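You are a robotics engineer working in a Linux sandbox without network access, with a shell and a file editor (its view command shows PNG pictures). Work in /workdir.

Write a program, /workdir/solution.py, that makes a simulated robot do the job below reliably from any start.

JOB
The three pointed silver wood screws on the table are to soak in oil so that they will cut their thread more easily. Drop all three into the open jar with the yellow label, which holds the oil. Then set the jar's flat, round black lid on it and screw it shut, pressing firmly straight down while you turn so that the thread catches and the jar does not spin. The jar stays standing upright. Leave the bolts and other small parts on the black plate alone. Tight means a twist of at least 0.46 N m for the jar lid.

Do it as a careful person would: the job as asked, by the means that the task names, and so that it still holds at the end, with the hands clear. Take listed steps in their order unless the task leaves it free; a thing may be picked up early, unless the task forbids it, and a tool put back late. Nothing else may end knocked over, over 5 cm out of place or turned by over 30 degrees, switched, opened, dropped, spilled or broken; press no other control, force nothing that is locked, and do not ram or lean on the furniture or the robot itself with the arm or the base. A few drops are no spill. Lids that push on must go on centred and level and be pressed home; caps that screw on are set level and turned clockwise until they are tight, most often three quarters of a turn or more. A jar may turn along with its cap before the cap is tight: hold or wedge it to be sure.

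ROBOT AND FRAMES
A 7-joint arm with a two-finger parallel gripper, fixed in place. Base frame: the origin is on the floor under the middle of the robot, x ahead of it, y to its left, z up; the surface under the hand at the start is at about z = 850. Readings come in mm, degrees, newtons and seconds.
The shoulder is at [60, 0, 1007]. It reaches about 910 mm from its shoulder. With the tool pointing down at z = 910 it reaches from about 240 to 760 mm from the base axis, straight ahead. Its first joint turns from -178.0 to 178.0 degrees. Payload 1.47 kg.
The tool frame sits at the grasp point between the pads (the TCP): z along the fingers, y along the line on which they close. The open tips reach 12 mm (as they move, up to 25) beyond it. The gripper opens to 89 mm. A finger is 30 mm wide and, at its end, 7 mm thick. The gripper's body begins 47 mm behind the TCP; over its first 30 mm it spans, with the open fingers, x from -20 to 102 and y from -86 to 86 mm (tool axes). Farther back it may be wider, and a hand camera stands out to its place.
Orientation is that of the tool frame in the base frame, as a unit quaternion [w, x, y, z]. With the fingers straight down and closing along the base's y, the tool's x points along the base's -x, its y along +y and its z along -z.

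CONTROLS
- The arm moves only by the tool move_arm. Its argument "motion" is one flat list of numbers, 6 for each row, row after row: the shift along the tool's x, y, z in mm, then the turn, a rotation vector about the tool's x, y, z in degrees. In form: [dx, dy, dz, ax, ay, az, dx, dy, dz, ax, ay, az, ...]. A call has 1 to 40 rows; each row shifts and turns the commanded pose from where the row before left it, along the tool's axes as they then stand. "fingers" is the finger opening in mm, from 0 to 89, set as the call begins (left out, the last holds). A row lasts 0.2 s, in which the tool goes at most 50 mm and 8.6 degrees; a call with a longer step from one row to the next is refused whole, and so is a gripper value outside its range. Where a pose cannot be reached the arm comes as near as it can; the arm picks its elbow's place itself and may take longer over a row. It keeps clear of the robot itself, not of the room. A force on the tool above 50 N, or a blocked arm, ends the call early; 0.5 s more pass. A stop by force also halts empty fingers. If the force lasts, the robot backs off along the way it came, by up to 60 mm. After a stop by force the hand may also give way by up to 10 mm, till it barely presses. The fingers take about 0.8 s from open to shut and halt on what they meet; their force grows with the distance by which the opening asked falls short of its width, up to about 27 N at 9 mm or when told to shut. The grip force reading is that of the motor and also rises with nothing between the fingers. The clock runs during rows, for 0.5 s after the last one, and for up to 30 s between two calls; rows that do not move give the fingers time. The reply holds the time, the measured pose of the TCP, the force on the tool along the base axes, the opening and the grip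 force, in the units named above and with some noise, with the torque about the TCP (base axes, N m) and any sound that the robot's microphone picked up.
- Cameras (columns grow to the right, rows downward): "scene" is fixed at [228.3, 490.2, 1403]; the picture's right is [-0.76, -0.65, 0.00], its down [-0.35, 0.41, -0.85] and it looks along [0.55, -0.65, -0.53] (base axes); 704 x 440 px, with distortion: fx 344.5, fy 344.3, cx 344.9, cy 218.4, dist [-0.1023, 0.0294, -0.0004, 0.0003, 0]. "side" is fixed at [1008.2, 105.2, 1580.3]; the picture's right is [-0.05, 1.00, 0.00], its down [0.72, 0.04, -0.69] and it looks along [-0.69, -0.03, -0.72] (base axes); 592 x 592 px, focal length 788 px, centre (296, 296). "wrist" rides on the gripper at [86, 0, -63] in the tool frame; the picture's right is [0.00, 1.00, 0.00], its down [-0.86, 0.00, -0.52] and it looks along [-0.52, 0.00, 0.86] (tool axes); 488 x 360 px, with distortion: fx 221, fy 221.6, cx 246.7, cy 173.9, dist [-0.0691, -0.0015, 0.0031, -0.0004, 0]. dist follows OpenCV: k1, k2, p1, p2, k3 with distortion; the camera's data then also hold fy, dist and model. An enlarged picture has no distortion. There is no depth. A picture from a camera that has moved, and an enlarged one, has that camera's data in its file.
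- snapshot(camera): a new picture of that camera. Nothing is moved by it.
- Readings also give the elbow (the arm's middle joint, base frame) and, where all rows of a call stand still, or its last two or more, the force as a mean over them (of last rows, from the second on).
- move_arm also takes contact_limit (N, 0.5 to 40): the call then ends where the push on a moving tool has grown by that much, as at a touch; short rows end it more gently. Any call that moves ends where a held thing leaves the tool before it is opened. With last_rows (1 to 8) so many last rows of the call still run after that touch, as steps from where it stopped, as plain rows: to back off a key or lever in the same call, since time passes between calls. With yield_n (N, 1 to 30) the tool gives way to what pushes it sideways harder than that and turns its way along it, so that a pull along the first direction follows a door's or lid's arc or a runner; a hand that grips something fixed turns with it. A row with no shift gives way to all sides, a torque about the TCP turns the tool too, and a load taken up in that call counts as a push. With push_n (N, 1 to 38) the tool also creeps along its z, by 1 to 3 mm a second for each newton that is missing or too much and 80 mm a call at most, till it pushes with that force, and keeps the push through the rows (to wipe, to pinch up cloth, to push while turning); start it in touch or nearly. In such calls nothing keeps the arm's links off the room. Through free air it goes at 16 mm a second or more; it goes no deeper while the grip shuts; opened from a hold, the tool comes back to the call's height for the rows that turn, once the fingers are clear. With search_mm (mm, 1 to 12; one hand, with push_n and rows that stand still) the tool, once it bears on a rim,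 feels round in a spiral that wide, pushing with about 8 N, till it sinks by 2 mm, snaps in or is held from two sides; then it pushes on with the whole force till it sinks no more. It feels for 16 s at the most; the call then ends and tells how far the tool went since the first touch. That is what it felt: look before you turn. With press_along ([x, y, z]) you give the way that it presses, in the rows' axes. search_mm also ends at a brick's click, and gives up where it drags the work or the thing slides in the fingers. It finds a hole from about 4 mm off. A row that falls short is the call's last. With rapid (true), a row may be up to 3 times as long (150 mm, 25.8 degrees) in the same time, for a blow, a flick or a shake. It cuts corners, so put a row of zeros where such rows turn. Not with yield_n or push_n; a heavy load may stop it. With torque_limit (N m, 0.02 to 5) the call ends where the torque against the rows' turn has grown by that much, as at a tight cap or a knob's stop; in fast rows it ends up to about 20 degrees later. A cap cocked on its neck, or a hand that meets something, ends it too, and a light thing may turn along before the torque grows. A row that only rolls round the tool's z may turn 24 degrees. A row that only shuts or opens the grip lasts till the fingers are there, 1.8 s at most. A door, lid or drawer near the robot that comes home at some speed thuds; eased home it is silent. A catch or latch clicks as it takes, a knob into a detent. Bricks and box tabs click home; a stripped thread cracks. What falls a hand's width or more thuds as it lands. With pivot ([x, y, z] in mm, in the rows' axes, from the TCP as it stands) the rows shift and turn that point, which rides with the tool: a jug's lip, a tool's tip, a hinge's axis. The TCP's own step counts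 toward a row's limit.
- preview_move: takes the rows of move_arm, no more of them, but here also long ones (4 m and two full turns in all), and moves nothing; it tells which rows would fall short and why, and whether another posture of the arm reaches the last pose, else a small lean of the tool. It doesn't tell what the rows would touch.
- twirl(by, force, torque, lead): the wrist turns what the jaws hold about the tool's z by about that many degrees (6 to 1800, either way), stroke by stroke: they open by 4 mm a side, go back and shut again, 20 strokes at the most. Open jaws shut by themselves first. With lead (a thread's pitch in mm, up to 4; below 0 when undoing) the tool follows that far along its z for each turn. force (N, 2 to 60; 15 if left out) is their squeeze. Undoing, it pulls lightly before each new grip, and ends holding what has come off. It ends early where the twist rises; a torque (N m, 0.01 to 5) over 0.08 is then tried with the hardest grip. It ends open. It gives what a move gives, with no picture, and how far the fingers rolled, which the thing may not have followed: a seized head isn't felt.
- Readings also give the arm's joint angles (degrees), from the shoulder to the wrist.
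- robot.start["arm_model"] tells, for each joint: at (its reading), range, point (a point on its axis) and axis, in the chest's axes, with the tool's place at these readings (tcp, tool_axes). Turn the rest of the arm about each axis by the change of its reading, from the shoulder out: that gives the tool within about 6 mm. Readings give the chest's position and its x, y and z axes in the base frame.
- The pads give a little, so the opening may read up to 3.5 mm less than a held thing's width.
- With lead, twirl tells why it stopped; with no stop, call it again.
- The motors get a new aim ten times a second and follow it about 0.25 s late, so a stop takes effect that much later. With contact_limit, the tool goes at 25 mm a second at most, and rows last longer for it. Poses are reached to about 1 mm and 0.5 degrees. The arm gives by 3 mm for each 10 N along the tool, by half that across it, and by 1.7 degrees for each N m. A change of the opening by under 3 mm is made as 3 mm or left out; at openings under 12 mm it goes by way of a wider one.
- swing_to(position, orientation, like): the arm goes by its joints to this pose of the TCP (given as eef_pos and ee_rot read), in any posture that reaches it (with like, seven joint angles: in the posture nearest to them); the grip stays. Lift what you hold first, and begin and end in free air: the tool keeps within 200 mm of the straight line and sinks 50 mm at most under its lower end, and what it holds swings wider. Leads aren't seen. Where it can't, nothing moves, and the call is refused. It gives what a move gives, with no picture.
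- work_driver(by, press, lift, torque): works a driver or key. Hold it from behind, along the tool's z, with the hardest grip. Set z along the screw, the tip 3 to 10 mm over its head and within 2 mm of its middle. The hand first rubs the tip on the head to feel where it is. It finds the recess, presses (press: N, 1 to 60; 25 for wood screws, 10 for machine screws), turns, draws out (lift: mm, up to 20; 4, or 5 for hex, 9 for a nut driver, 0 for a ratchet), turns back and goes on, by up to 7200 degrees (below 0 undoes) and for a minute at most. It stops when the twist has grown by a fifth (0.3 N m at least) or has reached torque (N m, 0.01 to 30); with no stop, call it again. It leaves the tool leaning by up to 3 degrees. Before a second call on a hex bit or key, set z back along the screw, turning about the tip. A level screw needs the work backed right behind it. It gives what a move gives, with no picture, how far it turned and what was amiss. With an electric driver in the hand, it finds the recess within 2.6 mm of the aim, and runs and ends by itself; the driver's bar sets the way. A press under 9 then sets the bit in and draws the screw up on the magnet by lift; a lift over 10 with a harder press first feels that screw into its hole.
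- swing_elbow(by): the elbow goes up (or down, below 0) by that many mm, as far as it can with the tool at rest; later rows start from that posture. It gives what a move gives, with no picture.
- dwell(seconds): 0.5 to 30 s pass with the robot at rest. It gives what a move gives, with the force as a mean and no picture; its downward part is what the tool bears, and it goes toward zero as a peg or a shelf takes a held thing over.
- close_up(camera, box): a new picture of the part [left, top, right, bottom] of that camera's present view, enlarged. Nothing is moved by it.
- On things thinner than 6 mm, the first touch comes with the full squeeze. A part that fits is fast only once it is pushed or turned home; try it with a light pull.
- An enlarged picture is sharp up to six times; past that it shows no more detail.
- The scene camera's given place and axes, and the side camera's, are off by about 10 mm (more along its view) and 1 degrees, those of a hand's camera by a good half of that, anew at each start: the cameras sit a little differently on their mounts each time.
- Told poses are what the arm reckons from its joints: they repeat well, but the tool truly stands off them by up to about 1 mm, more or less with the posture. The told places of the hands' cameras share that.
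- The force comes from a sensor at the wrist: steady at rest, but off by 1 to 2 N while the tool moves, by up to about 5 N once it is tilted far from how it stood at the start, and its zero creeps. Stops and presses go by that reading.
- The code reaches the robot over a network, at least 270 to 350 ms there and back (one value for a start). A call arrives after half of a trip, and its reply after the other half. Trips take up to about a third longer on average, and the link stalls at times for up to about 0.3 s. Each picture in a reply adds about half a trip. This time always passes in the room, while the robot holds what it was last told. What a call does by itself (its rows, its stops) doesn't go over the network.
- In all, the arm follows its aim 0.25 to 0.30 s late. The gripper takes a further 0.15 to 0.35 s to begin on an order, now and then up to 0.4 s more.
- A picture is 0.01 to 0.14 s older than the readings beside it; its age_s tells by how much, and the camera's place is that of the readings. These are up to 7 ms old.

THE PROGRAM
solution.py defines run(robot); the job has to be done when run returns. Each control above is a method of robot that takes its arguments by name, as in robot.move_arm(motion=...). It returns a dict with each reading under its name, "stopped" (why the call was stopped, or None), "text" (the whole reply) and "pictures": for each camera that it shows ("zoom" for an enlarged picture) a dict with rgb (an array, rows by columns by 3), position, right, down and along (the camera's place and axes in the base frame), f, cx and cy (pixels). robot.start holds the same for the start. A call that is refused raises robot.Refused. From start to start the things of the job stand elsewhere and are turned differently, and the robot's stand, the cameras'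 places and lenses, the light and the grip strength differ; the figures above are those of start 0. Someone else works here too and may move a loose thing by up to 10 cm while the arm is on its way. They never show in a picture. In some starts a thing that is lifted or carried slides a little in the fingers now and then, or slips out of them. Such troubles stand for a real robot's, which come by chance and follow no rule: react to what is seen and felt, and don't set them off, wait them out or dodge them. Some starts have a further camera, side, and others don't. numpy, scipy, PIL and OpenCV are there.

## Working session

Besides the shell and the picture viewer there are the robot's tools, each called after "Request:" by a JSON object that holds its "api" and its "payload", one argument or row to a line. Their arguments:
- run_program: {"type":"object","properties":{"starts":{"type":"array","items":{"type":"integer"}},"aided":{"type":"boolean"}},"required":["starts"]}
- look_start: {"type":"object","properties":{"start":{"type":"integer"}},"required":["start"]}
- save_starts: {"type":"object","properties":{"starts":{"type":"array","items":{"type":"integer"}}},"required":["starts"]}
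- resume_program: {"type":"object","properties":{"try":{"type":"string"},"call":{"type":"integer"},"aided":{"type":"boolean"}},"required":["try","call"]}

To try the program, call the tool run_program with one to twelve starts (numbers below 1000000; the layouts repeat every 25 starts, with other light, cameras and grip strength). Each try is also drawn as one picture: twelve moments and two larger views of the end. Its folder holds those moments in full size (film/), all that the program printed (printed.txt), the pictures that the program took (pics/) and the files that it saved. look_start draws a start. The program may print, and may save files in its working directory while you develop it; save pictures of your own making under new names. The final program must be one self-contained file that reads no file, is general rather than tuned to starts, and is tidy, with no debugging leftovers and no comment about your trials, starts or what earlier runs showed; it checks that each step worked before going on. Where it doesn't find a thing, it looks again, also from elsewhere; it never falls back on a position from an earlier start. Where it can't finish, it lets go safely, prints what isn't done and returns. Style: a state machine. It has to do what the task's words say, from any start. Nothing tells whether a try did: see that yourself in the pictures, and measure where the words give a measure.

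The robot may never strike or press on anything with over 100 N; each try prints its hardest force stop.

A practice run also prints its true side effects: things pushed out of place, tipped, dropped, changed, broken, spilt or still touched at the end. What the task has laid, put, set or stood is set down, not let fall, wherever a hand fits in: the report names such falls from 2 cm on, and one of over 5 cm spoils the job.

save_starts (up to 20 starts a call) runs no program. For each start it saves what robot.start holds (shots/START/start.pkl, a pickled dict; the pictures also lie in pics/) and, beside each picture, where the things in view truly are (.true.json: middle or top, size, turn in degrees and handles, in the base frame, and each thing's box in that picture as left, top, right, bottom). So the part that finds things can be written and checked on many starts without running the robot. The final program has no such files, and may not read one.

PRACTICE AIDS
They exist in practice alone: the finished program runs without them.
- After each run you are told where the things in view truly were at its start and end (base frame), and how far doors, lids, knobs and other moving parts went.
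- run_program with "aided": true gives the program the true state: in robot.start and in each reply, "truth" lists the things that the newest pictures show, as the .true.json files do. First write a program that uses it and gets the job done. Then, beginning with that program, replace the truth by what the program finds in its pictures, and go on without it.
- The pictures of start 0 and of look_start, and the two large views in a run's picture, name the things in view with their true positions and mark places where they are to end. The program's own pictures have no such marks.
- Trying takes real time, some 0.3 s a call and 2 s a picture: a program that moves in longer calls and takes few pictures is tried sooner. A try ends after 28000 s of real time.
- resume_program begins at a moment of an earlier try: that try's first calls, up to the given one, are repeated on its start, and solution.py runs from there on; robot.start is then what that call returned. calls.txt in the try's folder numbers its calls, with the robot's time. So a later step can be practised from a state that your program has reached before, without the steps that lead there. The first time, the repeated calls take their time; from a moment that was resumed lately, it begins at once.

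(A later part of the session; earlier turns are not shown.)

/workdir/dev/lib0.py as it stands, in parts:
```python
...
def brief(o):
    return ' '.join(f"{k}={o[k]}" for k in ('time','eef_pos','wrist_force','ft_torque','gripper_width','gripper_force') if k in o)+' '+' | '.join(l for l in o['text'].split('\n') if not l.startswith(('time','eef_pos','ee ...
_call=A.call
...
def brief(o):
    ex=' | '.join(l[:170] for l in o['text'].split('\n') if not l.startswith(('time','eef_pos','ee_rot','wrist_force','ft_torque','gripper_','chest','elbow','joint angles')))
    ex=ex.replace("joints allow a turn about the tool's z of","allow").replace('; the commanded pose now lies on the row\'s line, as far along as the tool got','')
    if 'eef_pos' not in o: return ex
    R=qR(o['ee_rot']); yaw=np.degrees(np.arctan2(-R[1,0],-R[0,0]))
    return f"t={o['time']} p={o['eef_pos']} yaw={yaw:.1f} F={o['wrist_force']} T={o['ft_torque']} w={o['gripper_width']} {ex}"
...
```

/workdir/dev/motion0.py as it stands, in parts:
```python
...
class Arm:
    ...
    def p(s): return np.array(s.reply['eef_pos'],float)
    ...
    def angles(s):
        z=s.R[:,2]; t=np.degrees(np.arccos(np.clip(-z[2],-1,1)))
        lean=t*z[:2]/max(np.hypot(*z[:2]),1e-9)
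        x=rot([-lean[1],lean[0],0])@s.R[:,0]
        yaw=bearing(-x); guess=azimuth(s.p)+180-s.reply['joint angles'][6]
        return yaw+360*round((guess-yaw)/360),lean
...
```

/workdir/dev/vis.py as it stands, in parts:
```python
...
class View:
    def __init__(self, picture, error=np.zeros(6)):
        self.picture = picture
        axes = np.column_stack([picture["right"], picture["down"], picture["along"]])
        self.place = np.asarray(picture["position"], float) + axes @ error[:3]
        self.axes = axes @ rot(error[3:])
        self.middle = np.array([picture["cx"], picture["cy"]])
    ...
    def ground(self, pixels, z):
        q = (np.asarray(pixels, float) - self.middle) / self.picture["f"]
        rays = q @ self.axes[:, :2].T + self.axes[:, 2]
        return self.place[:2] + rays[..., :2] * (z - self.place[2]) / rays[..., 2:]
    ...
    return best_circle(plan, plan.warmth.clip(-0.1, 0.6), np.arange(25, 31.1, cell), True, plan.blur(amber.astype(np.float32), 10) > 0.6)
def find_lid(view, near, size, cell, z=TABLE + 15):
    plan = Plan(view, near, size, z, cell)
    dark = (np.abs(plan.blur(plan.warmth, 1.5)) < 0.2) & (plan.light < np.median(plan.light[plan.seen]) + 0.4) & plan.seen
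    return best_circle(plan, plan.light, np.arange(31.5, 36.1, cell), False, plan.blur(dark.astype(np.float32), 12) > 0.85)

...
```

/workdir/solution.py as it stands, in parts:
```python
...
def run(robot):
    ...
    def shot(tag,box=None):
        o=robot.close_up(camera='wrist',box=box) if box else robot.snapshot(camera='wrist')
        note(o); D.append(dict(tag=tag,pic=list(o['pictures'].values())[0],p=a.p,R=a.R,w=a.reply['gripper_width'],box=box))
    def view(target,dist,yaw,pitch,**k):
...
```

View /workdir/dev/t.png

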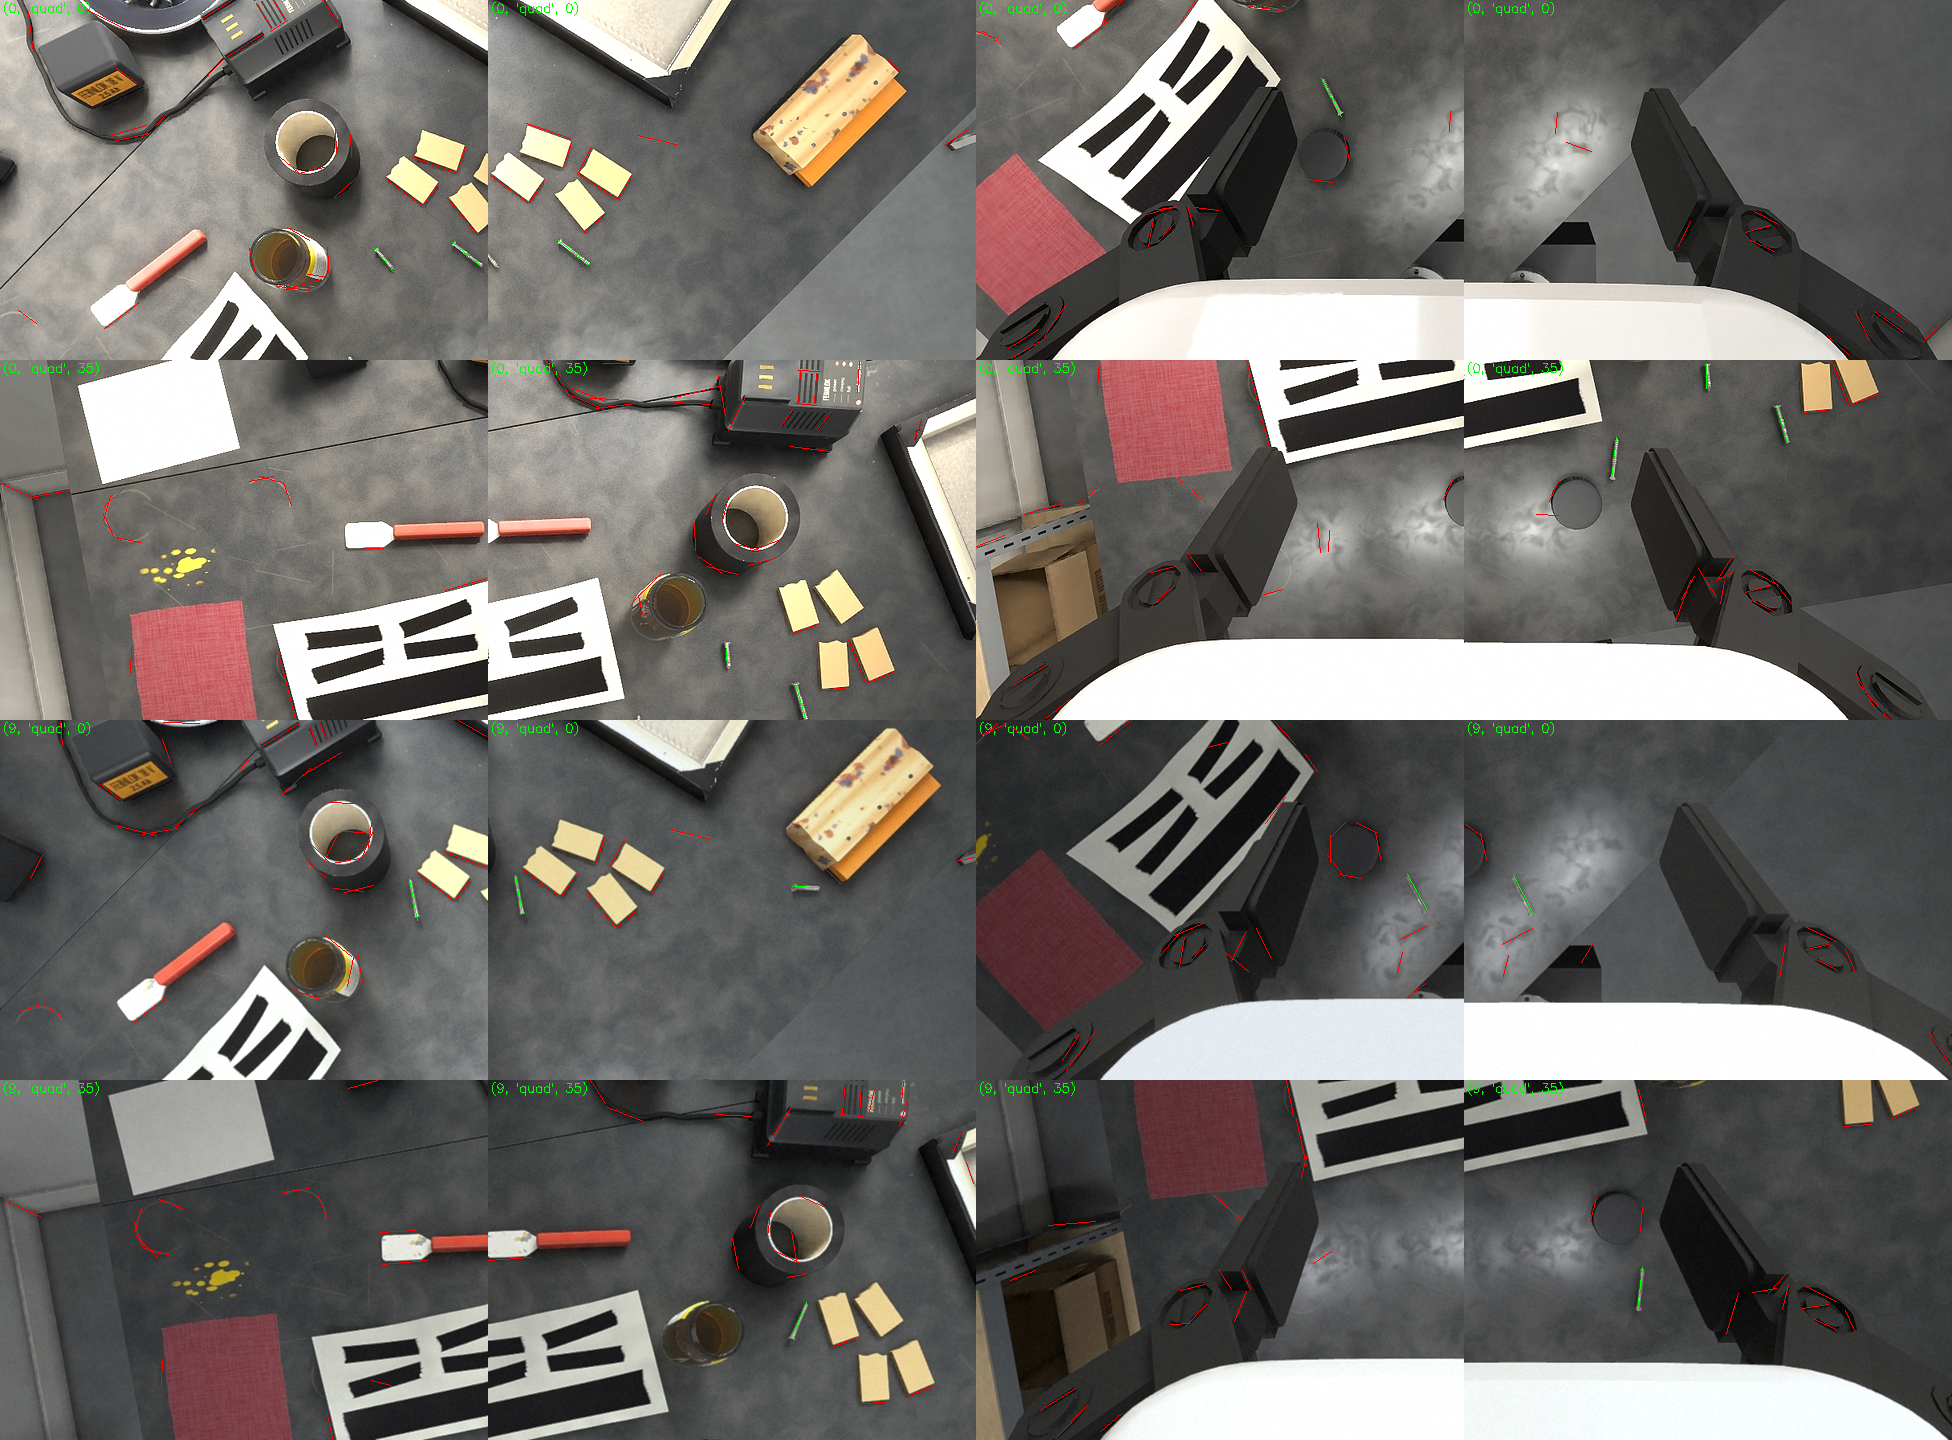

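```bash
cd /workdir
cat > main.py <<'EOF'
"""Drop three wood screws into the jar of oil, then screw the jar's lid on tight.

Everything is found with the wrist camera, which is first calibrated on the jar's mouth.
Units are mm, degrees, N and N m; places are in the base frame unless said otherwise.
"""
import collections
import enum
import itertools

import cv2
import numpy as np
from scipy import ndimage, optimize
from scipy.spatial.transform import Rotation

# The job and its things.
SCREW_COUNT = 3
TIGHT_TWIST = 0.46
TABLE = 850.0
SCREW_Z = TABLE + 3             # axis of a screw that lies on the table
JAR_RADIUS = 38.0
JAR_RIM = TABLE + 90
JAR_NECK = TABLE + 78           # level of the amber disc that shows in the open mouth
LID_HEIGHT = 15.0
LID_WIDTH = 68.5
LID_FACE_RADIUS = 32.5          # the flat top, inside the ribs
LID_SEATED = JAR_RIM + 6.5      # top of the lid when it sits on the neck, not yet turned
LID_HOME = JAR_RIM + 3.5        # top of the lid when it is screwed down

# The robot.
SHOULDER = np.array([60.0, 0.0, 1007.0])
WRIST_BEHIND, WRIST_ASIDE = 247.0, 76.0     # the wrist's centre, from the TCP
ARM_SPAN = 636.0                # farthest that the wrist's centre is taken from the shoulder
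WORK_RANGE = (190.0, 850.0)     # distance from the shoulder's axis within which things count
OPEN = 89.0
TIP = 25.0                      # fingertips beyond the TCP, when nearly shut
CLEAR_Z = 1010.0                # TCP height at which the hand passes over everything
STILL = [0.0] * 6


class Setback(Exception):
    """A step didn't work; the state machine recovers and tries again."""


# ---------------------------------------------------------------- geometry

def turned(vector):
    return Rotation.from_rotvec(np.asarray(vector, float), degrees=True).as_matrix()


def turn_of(matrix):
    return Rotation.from_matrix(matrix).as_rotvec(degrees=True)


def heading(angle):
    return np.array([np.cos(np.radians(angle)), np.sin(np.radians(angle))])


def bearing(vector):
    return float(np.degrees(np.arctan2(vector[1], vector[0])))


def polar(place):
    """Distance from the shoulder's axis, and azimuth about it."""
    offset = np.asarray(place, float)[:2] - SHOULDER[:2]
    return float(np.hypot(*offset)), bearing(offset)


def from_polar(radius, azimuth):
    return SHOULDER[:2] + radius * heading(azimuth)


def distance(a, b):
    return float(np.linalg.norm(np.subtract(a, b)))


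class Pose:
    """The TCP's place, the tool's yaw, and the lean of the fingers from straight down.

    The yaw isn't wrapped: less the place's azimuth it lies between 0 and 360, the two ends
    of the last joint's travel. At 180 the camera stands outward of the hand.
    """

    def __init__(self, place, yaw, lean=(0.0, 0.0)):
        self.place = np.asarray(place, float)
        self.yaw = yaw
        self.lean = np.asarray(lean, float)
        self.axes = (turned([lean[1], -lean[0], 0]) @ turned([0, 0, yaw])
                     @ np.diag([-1.0, 1.0, -1.0]))

    @classmethod
    def bringing(cls, tool_point, place, yaw, lean=(0.0, 0.0)):
        """The pose that brings a point of the tool to a place."""
        return cls(place - cls(place, yaw, lean).axes @ tool_point, yaw, lean)

    def shifted(self, shift):
        return Pose(self.place + shift, self.yaw, self.lean)

    def backed(self, by):
        return self.shifted(-by * self.axes[:, 2])

    def at_least(self, z):
        return self.shifted([0, 0, max(0.0, z - self.place[2])])

    def overreach(self):
        forward = self.axes[:, 2]
        offset = self.place - WRIST_BEHIND * forward - SHOULDER
        along = offset @ forward
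        return np.hypot(along, distance(offset, along * forward) - WRIST_ASIDE) - ARM_SPAN

    def within_reach(self):
        """This pose, drawn in toward the robot as far as the arm needs."""
        pose = self
        for _ in range(4):
            pose = pose.shifted([*(-max(0.0, pose.overreach()) * heading(polar(pose.place)[1])), 0])
        return pose

    def clearance(self, jar, opening):
        """Gap between the hand, taken as a few boxes, and the jar."""
        boxes = [(-15, 15, opening / 2 + 9, -10, TIP),                  # fingers
                 (-15, 15, opening / 2 + 25, -30, -10),                 # lower links
                 (-15, 15, min(opening / 2 + 50, 88), -70, -30),        # upper links
                 (-32, 32, 55, -150, -38),                              # body
                 (-58, -28, 22, -120, -68),                             # box on the body
                 (68, 110, 20, -90, -45)]                               # camera
        points = np.concatenate([np.mgrid[x0:x1:4j, -y:y:9j, z0:z1:4j].reshape(3, -1).T
                                 for x0, x1, y, z0, z1 in boxes]) @ self.axes.T + self.place
        aside = np.linalg.norm(points[:, :2] - jar, axis=1) - JAR_RADIUS
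        return float(np.maximum(aside, points[:, 2] - JAR_RIM).min())


def plan_grasp(place, yaws, opening, hover, jar, failed_yaws):
    """The most nearly upright pose that brings the fingertips to a place, in reach and clear
    of the jar, there and on the way in along the tool's axis."""
    azimuth = polar(place)[1]
    leans = [(0.0, 0.0)] + [tilt * heading(azimuth + way) for tilt in range(3, 37, 3)
                            for way in range(0, 360, 30)]
    choices = []
    for yaw, lean in itertools.product(yaws, leans):
        pitch, roll = np.dot(lean, -heading(yaw)), np.dot(lean, heading(yaw + 90))
        cost = abs(roll) + 0.4 * abs(pitch) + abs(yaw - azimuth - 180) / 120
        cost += 4 * sum(abs(yaw - failed) < 25 for failed in failed_yaws)
        choices.append((cost, yaw, lean, pitch))
    for _, yaw, lean, pitch in sorted(choices, key=lambda choice: choice[0]):
        # Pitched fingers reach down with one corner, so the grip moves toward that corner.
        corner = -np.sign(pitch) * max(0.0, 15 - 80 / max(abs(pitch), 1e-6))
        pose = Pose.bringing([corner, 0, TIP - 2], place, yaw, lean)
        way_in = [pose.backed(by) for by in (0, hover / 3, 2 * hover / 3, hover)]
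        if all(p.overreach() <= 0 and p.clearance(jar, opening) > 6 for p in way_in):
            return pose
    raise Setback("no grasp is both in reach and clear of the jar")


# ---------------------------------------------------------------- pictures

class View:
    """An enlarged wrist picture, with the camera's mounting error (shift, turn) taken out."""

    def __init__(self, picture, error):
        self.picture = picture
        axes = np.column_stack([picture["right"], picture["down"], picture["along"]])
        self.place = np.asarray(picture["position"], float) + axes @ error[:3]
        self.axes = axes @ turned(error[3:])
        self.middle = np.array([picture["cx"], picture["cy"]])

    def pixel(self, points):
        rays = (np.asarray(points, float) - self.place) @ self.axes
        return self.middle + self.picture["f"] * rays[..., :2] / np.maximum(rays[..., 2:], 1e-3)

    def point(self, pixel, z):
        ray = self.axes @ [*((pixel - self.middle) / self.picture["f"]), 1]
        return self.place[:2] + ray[:2] * (z - self.place[2]) / ray[2]


class Plan:
    """A view redrawn to scale on a level plane: a patch of a size, in cells of so many mm."""

    def __init__(self, view, centre, size, z, cell, angle=0.0):
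        self.cell = cell
        self.axes = np.column_stack([heading(angle), heading(angle + 90)])
        half = np.round(np.broadcast_to(size, 2) / 2 / cell).astype(int)
        self.origin = np.asarray(centre[:2], float) - self.axes @ half * cell
        columns, rows = np.meshgrid(*(np.arange(2 * n + 1) for n in half))
        points = np.dstack([self.xy(columns, rows), np.full(rows.shape, z)])
        pixels = view.pixel(points).astype(np.float32)
        whole = view.picture["rgb"].astype(np.float32)
        rgb = cv2.remap(whole, pixels, None, cv2.INTER_CUBIC,
                        borderMode=cv2.BORDER_REPLICATE).clip(0, 255)
        self.seen = ((pixels > 1) & (pixels < np.array(whole.shape[1::-1]) - 2)).all(axis=2)
        # Both channels are relative to the picture's median, which is the grey bench.
        self.light = self._light(rgb) - np.median(self._light(whole))
        self.warmth = self._warmth(rgb) - np.median(self._warmth(whole))

    @staticmethod
    def _light(rgb):
        return np.log(rgb.mean(axis=2) + 12)

    @staticmethod
    def _warmth(rgb):
        return np.log((rgb[..., 0] + 5) / (rgb[..., 2] + 5))

    def xy(self, column, row):
        return self.origin + np.stack([column, row], axis=-1) @ self.axes.T * self.cell

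    def blur(self, image, mm):
        return cv2.GaussianBlur(image.astype(np.float32), (0, 0), mm / self.cell)


def correlate(image, kernel):
    return cv2.filter2D(image.astype(np.float32), -1, kernel.astype(np.float32),
                        borderType=cv2.BORDER_CONSTANT)


def best_circle(plan, image, radii, allowed, brighter_inside):
    """Score (0 to 1) and centre of the circle along which the image's edges lie best."""
    down, right = np.gradient(plan.blur(image, 1.2 * plan.cell))
    slope = right + 1j * down
    grain = np.median(np.abs(slope[plan.seen])) + 1e-6 if plan.seen.any() else 1.0
    # Squaring the edge directions makes a rising and a falling edge count alike.
    power, floor = (1, 3 * grain) if brighter_inside else (2, 1.2 * grain)
    edges = plan.seen * (-slope / np.hypot(np.abs(slope), floor)) ** power
    scores = []
    for radius in radii:
        n = int(radius / plan.cell) + 4
        offset = np.arange(-n, n + 1)[None, :] + 1j * np.arange(-n, n + 1)[:, None]
        ring = np.exp(-0.5 * ((np.abs(offset) - radius / plan.cell) / 0.9) ** 2)
        kernel = ring / ring.sum() * np.exp(1j * power * np.angle(offset))
        scores.append(allowed * (correlate(edges.real, kernel.real)
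                                 + correlate(edges.imag, kernel.imag)))
    score = max(scores, key=np.max)
    if score.max() <= 0:
        return 0.0, plan.origin
    patches, _ = ndimage.label(score > 0.8 * score.max())
    row, column = ndimage.center_of_mass(score - 0.8 * score.max(), patches,
                                         patches.flat[score.argmax()])
    return float(score.max()), plan.xy(column, row)


def find_mouth(view, near, size, cell):
    """Middle of the open jar's mouth, a dark amber disc with the yellow label beside it."""
    plan = Plan(view, near, size, JAR_NECK, cell)
    amber = plan.seen & (plan.blur(plan.warmth, 1.5) > 0.22) & (plan.light < 0.45)
    label = plan.seen & (plan.warmth > 0.45) & (plan.light > 0.2)
    allowed = (plan.blur(amber, 12) > 0.5) & (plan.blur(label, 25) > 0.0005)
    score, centre = best_circle(plan, plan.warmth.clip(-0.1, 0.6),
                                np.arange(25.5, 30.1, cell), allowed, True)
    return centre if score > 0.72 else None


def find_lid(view, near, size, cell, z):
    """Middle of the lid's top at a height: a plain, dark grey disc."""
    plan = Plan(view, near, size, z, cell)
    rough = np.abs(plan.blur(plan.light, 1.2) - plan.blur(plan.light, 4))
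    plain = (plan.seen & (np.abs(plan.blur(plan.warmth, 1.5)) < 0.2) & (plan.light < 0.5)
             & (rough < 0.06))
    radii = LID_FACE_RADIUS + np.arange(-1, 1.6, cell)
    score, centre = best_circle(plan, plan.light, radii, plan.blur(plain, 11) > 0.9, False)
    return centre if score > 0.58 else None


Bar = collections.namedtuple("Bar", "middle angle length sign contrast")


def standing_out(middle, left, right, sign):
    return np.minimum(sign * (middle - left), sign * (middle - right))


def trace_bar(view, middle, angle, sign, cell):
    """Follow a grey bar of a screw's size, lighter (sign 1) or darker than the ground."""
    gap = round(5.5 / cell)
    for _ in range(3):
        strip = Plan(view, middle, (150, 22), SCREW_Z, cell, angle)
        light = ndimage.gaussian_filter(strip.light, (1.0 / cell, 1.2 / cell))
        ridge = standing_out(light[gap:-gap], light[:-2 * gap], light[2 * gap:], sign).clip(0)
        ridge *= strip.seen[gap:-gap]
        across, along = ((np.arange(n) - n // 2) * cell for n in ridge.shape)
        profile = ridge[np.abs(across) <= 2].max(axis=0)
        contrast = np.median(profile[np.abs(along) < 10])
        runs, _ = ndimage.label(ndimage.binary_closing(profile > 0.3 * contrast,
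                                                       np.ones(int(3 / cell) | 1)))
        seed = runs[len(along) // 2]
        run = runs == seed
        if contrast < 0.1 or not seed or run.sum() * cell < 15:
            return None
        weight = ridge[:, run] ** 2 + 1e-12
        slope, offset = np.polyfit(along[run], across @ weight / weight.sum(axis=0), 1,
                                   w=np.minimum(profile[run], contrast))
        centre = along[run].mean()
        middle = middle + strip.axes @ [centre, offset + slope * centre]
        angle += np.degrees(np.arctan(slope))
    length = run.sum() * cell
    grey = abs(np.median(strip.warmth[len(strip.warmth) // 2, run])) < 0.22
    return Bar(middle, angle, length, sign, contrast) if grey and 27 < length < 66 else None


def find_bars(view, near, size, cell):
    """Everything that may be a screw, the plainest first."""
    plan = Plan(view, near, size, SCREW_Z, 1.0)
    x, y = np.meshgrid(np.arange(-18, 19), np.arange(-18, 19))
    angles = np.arange(0, 180, 10)
    scores = []
    for c, s in map(heading, angles):
        bands = [np.exp(-((x * c + y * s) / 13) ** 4 - 0.5 * ((y * c - x * s - aside) / 1.2) ** 2)
                 for aside in (0, -6, 6)]
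        middle, left, right = (correlate(plan.light, band / band.sum()) for band in bands)
        # Silver looks darker than the ground only where that is bright.
        scores.append([standing_out(middle, left, right, 1),
                       standing_out(middle, left, right, -1) * (np.minimum(left, right) > 0.5)])
    scores = np.array(scores)
    best = scores.max(axis=(0, 1)) * plan.seen
    rows, columns = np.nonzero((best == ndimage.maximum_filter(best, 15)) & (best > 0.1))
    bars = []
    for k in np.argsort(-best[rows, columns])[:80]:
        way, darker = divmod(scores[:, :, rows[k], columns[k]].argmax(), 2)
        bar = trace_bar(view, plan.xy(columns[k], rows[k]), angles[way], 1 - 2 * darker, cell)
        if bar and all(distance(bar.middle, other.middle) > 6 for other in bars):
            bars.append(bar)
    return sorted(bars, key=lambda bar: -bar.contrast)


def thread_end(view, bar):
    """Toward which end (1 or -1) a bar bears a wood screw's coarse thread; 0 if it has none."""
    cell, count = 0.25, 1024
    strip = Plan(view, bar.middle, (bar.length - 4, 6), SCREW_Z, cell, bar.angle)
    ripple = strip.light - ndimage.gaussian_filter1d(strip.light, 2.0 / cell, axis=1)
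    pitch = count * cell / np.maximum(np.arange(count // 2 + 1), 1)
    coarse = (pitch > 2.2) & (pitch < 3.1)

    def power(part):
        return (np.abs(np.fft.rfft(part, count)) ** 2).mean(axis=0)

    whole = power(ripple)
    peak = np.argmax(whole * coarse)
    depth = 2 * np.sqrt(whole[peak]) / ripple.shape[1]
    if depth < 0.035 or whole[peak] < 6 * whole[(pitch > 1.5) & (pitch < 5) & ~coarse].mean():
        return 0
    back, front = (power(half)[peak] for half in np.array_split(ripple, 2, axis=1))
    return 1 if front > back else -1


# ---------------------------------------------------------------- the robot

class Arm:
    """Moves of the hand, and the readings after the last of them."""

    def __init__(self, robot):
        self.robot = robot
        self.reply = robot.start

    @property
    def pose(self):
        place = self.reply["eef_pos"]
        axes = Rotation.from_quat(np.roll(self.reply["ee_rot"], -1)).as_matrix()
        lean = np.degrees(np.arccos(np.clip(-axes[2, 2], -1, 1))) * heading(bearing(axes[:, 2]))
        yaw = bearing(-turned([-lean[1], lean[0], 0]) @ axes[:, 0])
        by_joint = polar(place)[1] + 180 - self.reply["joint angles"][6]
        return Pose(place, yaw + 360 * round((by_joint - yaw) / 360), lean)

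    @property
    def width(self):
        return self.reply["gripper_width"]

    @property
    def force(self):
        return np.array(self.reply["wrist_force"], float)

    @property
    def twist(self):
        """The torque against a clockwise turn of the upright hand."""
        return self.reply["ft_torque"][2]

    def move(self, rows, **options):
        """Run rows; returns why they were stopped, or None."""
        self.reply = self.robot.move_arm(motion=[float(v) for v in np.ravel(rows)], **options)
        return self.reply["stopped"]

    def grip(self, opening):
        self.move([STILL] * 2, fingers=opening)

    def rows_through(self, goals, step):
        """Rows from here through the goals, in arcs about the shoulder."""
        def numbers(pose):
            return np.array([*polar(pose.place), pose.place[2], pose.yaw, *pose.lean])

        rows, last = [], self.pose
        for start, goal in zip([last, *goals], goals):
            a, b = numbers(start), numbers(goal)
            way = np.linalg.norm((b - a)[:3] * [1, np.radians(max(a[0], b[0])), 1])
            count = int(max(way / step, distance(a[3:], b[3:]) / 7)) + 1
            for radius, azimuth, z, yaw, *lean in np.linspace(a, b, count + 1)[1:]:
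                pose = Pose([*from_polar(radius, azimuth), z], yaw, lean)
                if goal.overreach() <= 0 < pose.overreach() - 6:
                    pose = pose.within_reach()
                rows.append([*(last.axes.T @ (pose.place - last.place)),
                             *turn_of(last.axes.T @ pose.axes)])
                last = pose
        return rows

    def go(self, *goals, step=38, **options):
        """Go through the goals in free air, and make sure that the last is reached."""
        goals = [goal.within_reach() for goal in goals]
        for _ in range(2):
            rows = self.rows_through(goals, step)
            for first in range(0, len(rows), 40):
                stopped = self.move(rows[first:first + 40], **options)
                if stopped:
                    raise Setback(stopped)
            here, goals = self.pose, goals[-1:]
            off = distance(here.place, goals[0].place)
            askew = np.linalg.norm(turn_of(here.axes.T @ goals[0].axes))
            if off < 2.5 and askew < 1.5:
                return
            if off > 25 or askew > 15:
                break
        raise Setback("the arm fell short of a pose")

    def travel(self, goal, **options):
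        """Go to a pose over the top of everything on the table."""
        self.go(self.pose.at_least(CLEAR_Z), goal.at_least(CLEAR_Z), goal, **options)

    def feel(self, goal, limit=3.0):
        """Go slowly toward a pose; tells whether the hand touched something on the way."""
        return bool(self.move(self.rows_through([goal], 4)[:40], contact_limit=limit))

    def back_off(self, by):
        """Take off any load, and draw the hand back along its own axis."""
        for _ in range(6):
            load = np.linalg.norm(self.force)
            if load < 8:
                break
            self.move([[0, 0, -0.3 * load, 0, 0, 0], STILL])
        self.go(self.pose.backed(by), step=20)

    def bear_down(self, turns, force, **options):
        """Turn clockwise by so much a row while pressing with a force.

        The arm sags under its load, so each call first gives way to the side force and
        stands the tool upright again.
        """
        axes = self.pose.axes
        shift = axes.T @ [*(0.12 * self.force[:2]), 0]
        tilt = axes.T @ (0.8 * np.degrees(np.cross(axes[:, 2], [0, 0, -1])))
        if force <= 38:
            options["push_n"] = force
        else:       # more than push_n gives: edge the aim downward, a little each call
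            shift[2] += np.clip(0.22 * (force - np.linalg.norm(self.force)), -1.0, 1.5)
        rows = np.array([[0, 0, 0, 0, 0, turn] for turn in turns], float)
        rows[0] += [*shift, *tilt]
        return self.move(rows, **options)


class Eye:
    """The wrist camera."""

    def __init__(self, robot, arm):
        self.robot, self.arm = robot, arm
        self.lens = robot.start["pictures"]["wrist"]
        self.error = np.zeros(6)
        told, tool = View(self.lens, self.error), arm.pose
        self.mount = tool.axes.T @ (told.place - tool.place)
        self.mount_axes = tool.axes.T @ told.axes

    def over(self, xy, z, side=180.0, pitch=31.0):
        """The pose with the camera at a place; at a pitch of 31 it looks straight down."""
        yaw = polar(xy)[1] + side
        return Pose.bringing(self.mount, [*xy, z], yaw, -pitch * heading(yaw))

    def zoom(self, target, width):
        """An enlarged view about a point, that many mm wide."""
        tool, lens = self.arm.pose, self.lens
        ray = self.mount_axes.T @ (tool.axes.T @ (target - tool.place) - self.mount)
        ray = turned(self.error[3:]).T @ (ray - self.error[:3])
        slope = ray[:2] / ray[2]
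        bend = 1 + lens.get("dist", [0.0])[0] * min(slope @ slope, 2.0)
        size = np.array(lens["rgb"].shape[1::-1], float)
        half = size / 2 * np.clip(lens["f"] * width / ray[2] / size[0], 1 / 6, 1)
        middle = np.clip([lens["cx"], lens["cy"]] + lens["f"] * bend * slope, half, size - half)
        box = [int(round(v)) for v in (*(middle - half), *(middle + half))]
        return View(self.robot.close_up(camera="wrist", box=box)["pictures"]["zoom"], self.error)

    def calibrate(self, sightings, z):
        """Fit the mounting error to (picture, pixel) sightings of one point at a height.

        Returns the point, and the largest misfit of a sighting.
        """
        def points(error):
            return np.array([View(picture, error).point(pixel, z) for picture, pixel in sightings])

        def misfit(error):
            found = points(error)
            return [*((found - found.mean(axis=0)).ravel() / 0.4),
                    *(error / [6, 6, 6, 0.7, 0.7, 0.7])]

        self.error = optimize.least_squares(misfit, np.zeros(6)).x
        found = points(self.error)
        return found.mean(axis=0), np.linalg.norm(found - found.mean(axis=0), axis=1).max()


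# ---------------------------------------------------------------- the job

class State(enum.Enum):
    """Each state names the method of Job that does its work and returns the next state."""
    FIND_JAR = "find_jar"
    CALIBRATE = "calibrate"
    FIND_SCREW = "find_screw"
    PICK_SCREW = "pick_screw"
    DROP_SCREW = "drop_screw"
    CHECK_JAR = "check_jar"
    FIND_LID = "find_lid"
    PICK_LID = "pick_lid"
    SEAT_LID = "seat_lid"
    RUN_DOWN = "run_down"
    TIGHTEN = "tighten"
    DONE = "done"
    GIVE_UP = "give_up"


class Job:
    def __init__(self, robot):
        self.robot = robot
        self.arm = Arm(robot)
        self.eye = Eye(robot, self.arm)
        self.jar = self.lid = self.screw = None     # where each was last seen
        self.lid_top = TABLE + LID_HEIGHT
        self.lid_in_hand = None
        self.failed_yaws = []
        self.screws_in = 0
        self.tight = False

    def run(self):
        state = State.FIND_JAR
        while state not in (State.DONE, State.GIVE_UP):
            print(state.name)
            try:
                state = getattr(self, state.value)()
            except Setback as setback:
                print(f"{state.name}: {setback}")
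                state = State.GIVE_UP

    # Looking for things.

    def search(self, near=None, opening=OPEN):
        """Views of the table, each with its middle: about a place first, then of all that
        is in reach, and then of all of it again from elsewhere."""
        stations = []
        if near is not None:
            radius, azimuth = polar(near)
            stations.append((np.clip(radius, 450, 680), azimuth, [radius]))
        stations += [(500, azimuth, [380, 660]) for azimuth in (0, 30, -30, 60, 90, -60)]
        stations += [(600, azimuth, [380, 660]) for azimuth in range(-75, 121, 30)]
        for radius, azimuth, middles in stations:
            self.arm.travel(self.eye.over(from_polar(radius, azimuth), TABLE + 420),
                            fingers=opening)
            for middle in (from_polar(r, azimuth) for r in middles):
                yield self.eye.zoom([*middle, TABLE], 480), middle

    def sight_jar(self, pose_for, near):
        """The jar's mouth as seen from about straight above; None if it isn't near there."""
        for _ in range(4):
            self.arm.travel(pose_for(near))
            found = find_mouth(self.eye.zoom([*near, JAR_NECK], 260), near, 300, 0.75)
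            if found is None or distance(found, near) < 12:
                return found
            near = found
        return None

    def locate_jar(self, pose_for, opening):
        found = None if self.jar is None else self.sight_jar(pose_for, self.jar)
        if found is None:
            for view, middle in self.search(self.jar, opening):
                guess = find_mouth(view, middle, 660, 1.25)
                if guess is not None and polar(guess)[0] < WORK_RANGE[1]:
                    found = self.sight_jar(pose_for, guess)
                    if found is not None:
                        break
            else:
                raise Setback("the jar isn't to be seen")
        self.jar = found

    def above_jar(self, xy):
        return self.eye.over(xy, JAR_NECK + 190)

    # The jar.

    def find_jar(self):
        self.locate_jar(self.above_jar, OPEN)
        return State.CALIBRATE

    def calibrate(self):
        sightings = []
        for side, pitch, height in ((180, 31, 190), (115, 31, 190), (110, 6, 170), (180, 6, 200),
                                    (250, 6, 170), (245, 31, 190), (180, 31, 350)):
            self.arm.travel(self.eye.over(self.jar, JAR_NECK + height, side, pitch))
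            view = self.eye.zoom([*self.jar, JAR_NECK], 150)
            found = find_mouth(view, self.jar, 120, 0.4)
            if found is None:
                raise Setback("the jar's mouth went out of sight")
            sightings.append((view.picture, view.pixel([*found, JAR_NECK])))
            self.jar, misfit = self.eye.calibrate(sightings, JAR_NECK)
        print("misfit", misfit, self.eye.error.round(2))
        if misfit > 2.0:
            raise Setback("the views of the jar don't agree")
        return State.FIND_SCREW

    # The screws.

    def find_screw(self):
        for view, middle in self.search(self.screw.middle if self.screw else None):
            bars = [bar for bar in find_bars(view, middle, 640, 0.6)
                    if WORK_RANGE[0] < polar(bar.middle)[0] < WORK_RANGE[1]
                    and distance(bar.middle, self.jar) > JAR_RADIUS]
            for bar in bars[:6]:
                close = self.eye.zoom([*bar.middle, SCREW_Z], 150)
                bar = trace_bar(close, bar.middle, bar.angle, bar.sign, 0.3) or bar
                if thread_end(close, bar):
                    self.screw = bar
                    return State.PICK_SCREW
        raise Setback("no further screw is to be seen")

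    def screw_grasp(self, bar, toward_point, opening, yaw_near=None):
        """The grasp for a screw: about its middle, with the head outside the pads."""
        azimuth = polar(bar.middle)[1]
        yaws = [azimuth + side for side in (bar.angle - azimuth) % 180 + np.array([0, 180])
                if 20 < side < 340]
        if yaw_near is not None:
            yaws = [yaw_near + (bar.angle - yaw_near + 90) % 180 - 90]
        spot = bar.middle + toward_point * max(0.0, 21 - bar.length / 2) * heading(bar.angle)
        return plan_grasp([*spot, SCREW_Z], yaws, opening, 100, self.jar, self.failed_yaws)

    def pick_screw(self):
        arm, bar, opening = self.arm, self.screw, 17.0
        grasp = self.screw_grasp(bar, 0, opening)
        arm.travel(grasp.backed(100), fingers=opening)
        view = self.eye.zoom([*bar.middle, SCREW_Z], 150)
        bar = trace_bar(view, bar.middle, bar.angle, bar.sign, 0.3) or bar
        toward_point = thread_end(view, bar)
        if not toward_point:
            raise Setback("the screw isn't where it was seen")
        self.screw = bar
        grasp = self.screw_grasp(bar, toward_point, opening, grasp.yaw)
        self.failed_yaws.append(grasp.yaw)
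        arm.go(grasp.backed(90))
        if arm.feel(grasp.backed(18)):
            raise Setback("something is in the way of the screw")
        arm.go(grasp.backed(14), step=4)
        if not arm.feel(grasp.backed(-6)):
            raise Setback("the fingers found no table beside the screw")
        # Leaning sideways, the lower finger rises as it shuts; the hand goes down with it.
        sink = (opening - 5) / 2 * abs(arm.pose.axes[2, 1]) - 0.5
        arm.move([[0, 0, sink, 0, 0, 0]] + [STILL] * 7, fingers=0)
        if not 3 < arm.width < 10:
            raise Setback("the fingers didn't shut on a screw")
        arm.back_off(100)
        return State.DROP_SCREW

    def drop_screw(self):
        def slanted(xy, height=50.0):
            """The screw stands steeply over the mouth, with the camera looking in."""
            azimuth = polar(xy)[1]
            return Pose.bringing([0, 0, TIP - 3], [*xy, JAR_RIM + height], azimuth + 180,
                                 55 * heading(azimuth))

        arm = self.arm
        self.locate_jar(slanted, 0)
        arm.go(slanted(self.jar, 45))
        if arm.feel(slanted(self.jar, 8)):
            raise Setback("the screw met something over the jar")
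        if arm.width < 3:
            raise Setback("the screw left the fingers")
        arm.move([STILL] * 6, fingers=16)
        arm.go(slanted(self.jar))
        self.screw, self.failed_yaws = None, []
        return State.CHECK_JAR

    def check_jar(self):
        self.arm.grip(OPEN)
        self.locate_jar(self.above_jar, OPEN)
        self.eye.zoom([*self.jar, TABLE + 5], 110)
        self.screws_in += 1
        return State.FIND_LID if self.screws_in == SCREW_COUNT else State.FIND_SCREW

    # The lid.

    def sight_lid(self, near, z, yaw):
        """The lid's top as seen from over it with the hand upright, or None."""
        self.arm.travel(Pose([*near, z + 105], yaw), fingers=OPEN)
        return find_lid(self.eye.zoom([*near, z], 170), near, 130, 0.5, z)

    def find_lid(self):
        self.lid_top = TABLE + LID_HEIGHT
        for view, middle in self.search(self.lid):
            guess = find_lid(view, middle, 640, 1.0, self.lid_top)
            if guess is not None and WORK_RANGE[0] < polar(guess)[0] < WORK_RANGE[1]:
                found = find_lid(self.eye.zoom([*guess, self.lid_top], 170), guess, 110, 0.5,
                                 self.lid_top)
                if found is not None:
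                    self.lid = found
                    return State.PICK_LID
        raise Setback("the lid isn't to be seen")

    def pick_lid(self):
        arm = self.arm
        yaws = polar(self.lid)[1] + np.arange(60, 301, 30)
        yaw = plan_grasp([*self.lid, TABLE], yaws, OPEN, 100, self.jar, self.failed_yaws).yaw
        found = self.sight_lid(self.lid, self.lid_top, yaw)
        if found is None:
            raise Setback("the lid isn't where it was seen")
        self.lid = found
        self.failed_yaws.append(yaw)
        grasp = Pose([*self.lid, self.lid_top + 7.5], yaw)
        arm.go(grasp.backed(85))
        if arm.feel(grasp.backed(18)):
            raise Setback("something is in the way of the lid")
        arm.go(grasp.backed(16), step=4)
        if arm.feel(grasp):
            raise Setback("a finger came down on the lid")
        arm.move([STILL] * 7, fingers=0)
        if abs(arm.width - LID_WIDTH) > 3:
            raise Setback("the fingers didn't shut on the lid")
        self.lid_in_hand = arm.pose.axes.T @ ([*self.lid, self.lid_top] - arm.pose.place)
        arm.back_off(60)
        return State.SEAT_LID

    def seat_lid(self):
        def beside(xy):
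            azimuth = polar(xy)[1]
            return Pose([*(xy - 65 * heading(azimuth)), CLEAR_Z + 15], azimuth + 180)

        arm = self.arm
        self.locate_jar(beside, 0)
        self.eye.zoom(arm.pose.place + arm.pose.axes @ self.lid_in_hand, 110)
        on_rim = Pose.bringing([self.lid_in_hand[0], 0, self.lid_in_hand[2]],
                               [*self.jar, JAR_RIM + LID_HEIGHT], polar(self.jar)[1] + 180)
        arm.go(on_rim.backed(25), on_rim.backed(12))
        arm.feel(on_rim.backed(2))
        arm.move([STILL] * 5, push_n=14, search_mm=5)
        arm.move([[0, 0, -3.5, 0, 0, 0], STILL])
        arm.move([STILL] * 6, fingers=OPEN)
        arm.back_off(60)
        self.lid_top = LID_SEATED
        return State.RUN_DOWN

    def press_on_lid(self, force):
        """Set the shut fingertips on the lid's middle, with the wrist wound back, and press.

        Returns the height at which they met the lid.
        """
        arm = self.arm
        azimuth = polar(self.jar)[1]
        found = self.sight_lid(self.jar, self.lid_top, azimuth + 180)
        if found is None:
            raise Setback("the lid isn't on the jar")
        self.jar = found
        touch = Pose([*self.jar, self.lid_top + TIP - 0.6], azimuth + 325)
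        arm.go(touch.backed(40), fingers=0)
        arm.go(touch.backed(14), step=13)
        if not arm.feel(touch.backed(-6)):
            raise Setback("the fingers found no lid on the jar")
        top = arm.pose.place[2] - TIP + 0.6
        print("top", top)
        if top > LID_SEATED + 3:
            raise Setback("the lid doesn't sit down on the jar's neck")
        for stage in (10, 20, 28, 35):
            if stage <= force and arm.bear_down([0] * 5, stage):
                raise Setback(arm.reply["stopped"])
        return top

    def wrist_left(self):
        return self.arm.reply["joints allow a turn about the tool's z of"][0]

    def run_down(self):
        arm = self.arm
        self.press_on_lid(20)
        while arm.twist < 0.15 and self.wrist_left() > 50:
            if arm.bear_down([5, 10, 10, 10], 22):
                raise Setback(arm.reply["stopped"])
        met = arm.twist >= 0.15
        arm.back_off(40)
        if met:
            self.lid_top = LID_HOME
        return State.TIGHTEN if met else State.RUN_DOWN

    def tighten(self):
        arm, force = self.arm, 46.0
        self.press_on_lid(force)
        for _ in range(12):
            if arm.force[2] > force - 2:
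                break
            if arm.bear_down([2, 2], force):
                raise Setback(arm.reply["stopped"])
        for _ in range(7):
            if arm.bear_down([2, 8, 8], force):
                raise Setback(arm.reply["stopped"])
        while not self.tight and self.wrist_left() > 30:
            stopped = arm.bear_down([2, 8, 8], force,
                                    torque_limit=max(0.02, TIGHT_TWIST + 0.01 - arm.twist))
            self.tight = bool(stopped) and "torque grew" in stopped
            if stopped and not self.tight:
                raise Setback(stopped)
        arm.back_off(60)
        return State.DONE if self.tight else State.TIGHTEN


def run(robot):
    Job(robot).run()
EOF
cat > dev/log.py <<'EOF'


# ======== DEV LOGGING ========
import pickle as _pk, traceback as _tb
class _Log:
    def __init__(s,r):
        s._r=r; s.start=r.start; s.Refused=r.Refused; s.n=0; s.D=[]; s.T={}; s.state=''; s.f=open('log.txt','w'); s.job=None
        s.note(r.start)
    def note(s,o):
        L=[t for t in o.get('truth',[]) if t['name'] in('wood screw','ink jar','jar lid')]
        return L
    def __getattr__(s,name):
        def call(**k):
            import sys
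            fr=sys._getframe(1); st=[]
            while fr is not None and fr.f_code.co_name!='run': st.append(fr.f_code.co_name); fr=fr.f_back
            s.n+=1; o=getattr(s._r,name)(**k); w='/'.join(st[::-1])
            if name=='close_up':
                L=s.note(o); s.D.append(dict(n=s.n,where=w,pic=o['pictures']['zoom'],truth=L,error=s.job.eye.error.copy(),pose=(s.job.arm.pose.place,s.job.arm.pose.axes),w=s.job.arm.width))
                print(s.n,w,k['box'],' ; '.join('%s %s y%d t%d'%(t['name'].split()[1],[int(v) for v in t['centre']],t['yaw'],t['tilt']) for t in L),file=s.f)
            elif 'eef_pos' in o:
                z=Rotation.from_quat(np.roll(o['ee_rot'],-1)).as_matrix()
                ex=' | '.join(l[:200] for l in o['text'].split('\n') if not l.startswith(('time','eef_pos','ee_rot','wrist_force','ft_torque','gripper_','chest','elbow','joint','mean force')))
                print(s.n,w,{a:(b if a!='motion' else len(b)//6) for a,b in k.items()},'t=%.0f'%o['time'],o['eef_pos'],'yaw%.0f'%bearing(-z[:,0]),'lean',np.degrees(z[:2,2]).round(1).tolist(),'F',o['wrist_force'],'T',o['ft_torque'],'w',o['gripper_width'],'J7 %.0f'%o['joint angles'][6],ex,file=s.f)
            s.f.flush()
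            return o
        return call
def run(robot):
    r=_Log(robot); job=Job(r); r.job=job
    try:
        if 'SETUP' in globals(): SETUP(job)
        else: job.run()
    except Exception: print(_tb.format_exc())
    _pk.dump(r.D,open('data.pkl','wb'))
EOF
cat > dev/mk.py <<'EOF'
import sys
s=open('/workdir/main.py').read()
if 'dev' in sys.argv: s+=open('/workdir/dev/log.py').read()
for a in sys.argv[1:]:
    if a.endswith('.py'): s+='\n'+open(a).read()
open('/workdir/solution.py','w').write(s)
EOF
python3 dev/mk.py dev; python3 -c "import solution"
```

```text
(no output)
```

Request:
{"api": "run_program", "payload": {
  "starts": [0],
  "aided": true
}}

```text
start 0: the program ran to its end; ended at 155 s after 83 calls; force stops 0; side effects: screw is still touched; picture: runs/026_start0/film.png
truly, at the start (base frame, mm): wood screw middle [618.0, -42.0, 854.0], turned -128.0 degrees; ink jar middle [604.0, 194.0, 895.0], turned 85.0 degrees; wood screw middle [448.0, 118.0, 854.0], turned 28.0 degrees; wood screw middle [612.0, 78.0, 854.0], turned -138.0 degrees; jar lid middle [368.0, 127.0, 857.0], turned -45.0 degrees
truly, at the end (base frame, mm): wood screw middle [-87.0, 553.0, 1154.0], turned -75.0 degrees; ink jar middle [604.0, 194.0, 895.0], turned 85.0 degrees; wood screw middle [448.0, 118.0, 854.0], turned 28.0 degrees; wood screw middle [612.0, 78.0, 854.0], turned -138.0 degrees; fabric patch middle [230.0, 564.0, 851.0], its own corners [[206.0, 425.0, 851.0], [368.0, 573.0, 851.0], [254.0, 699.0, 851.0], [92.0, 552.0, 851.0]], 100% lying open
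FIND_JAR
CALIBRATE
misfit 0.22319147335979744 [ 3.39  2.99 -2.74 -0.44 -0.49 -0.05]
FIND_SCREW
PICK_SCREW
DROP_SCREW
DROP_SCREW: the jar isn't to be seen
```

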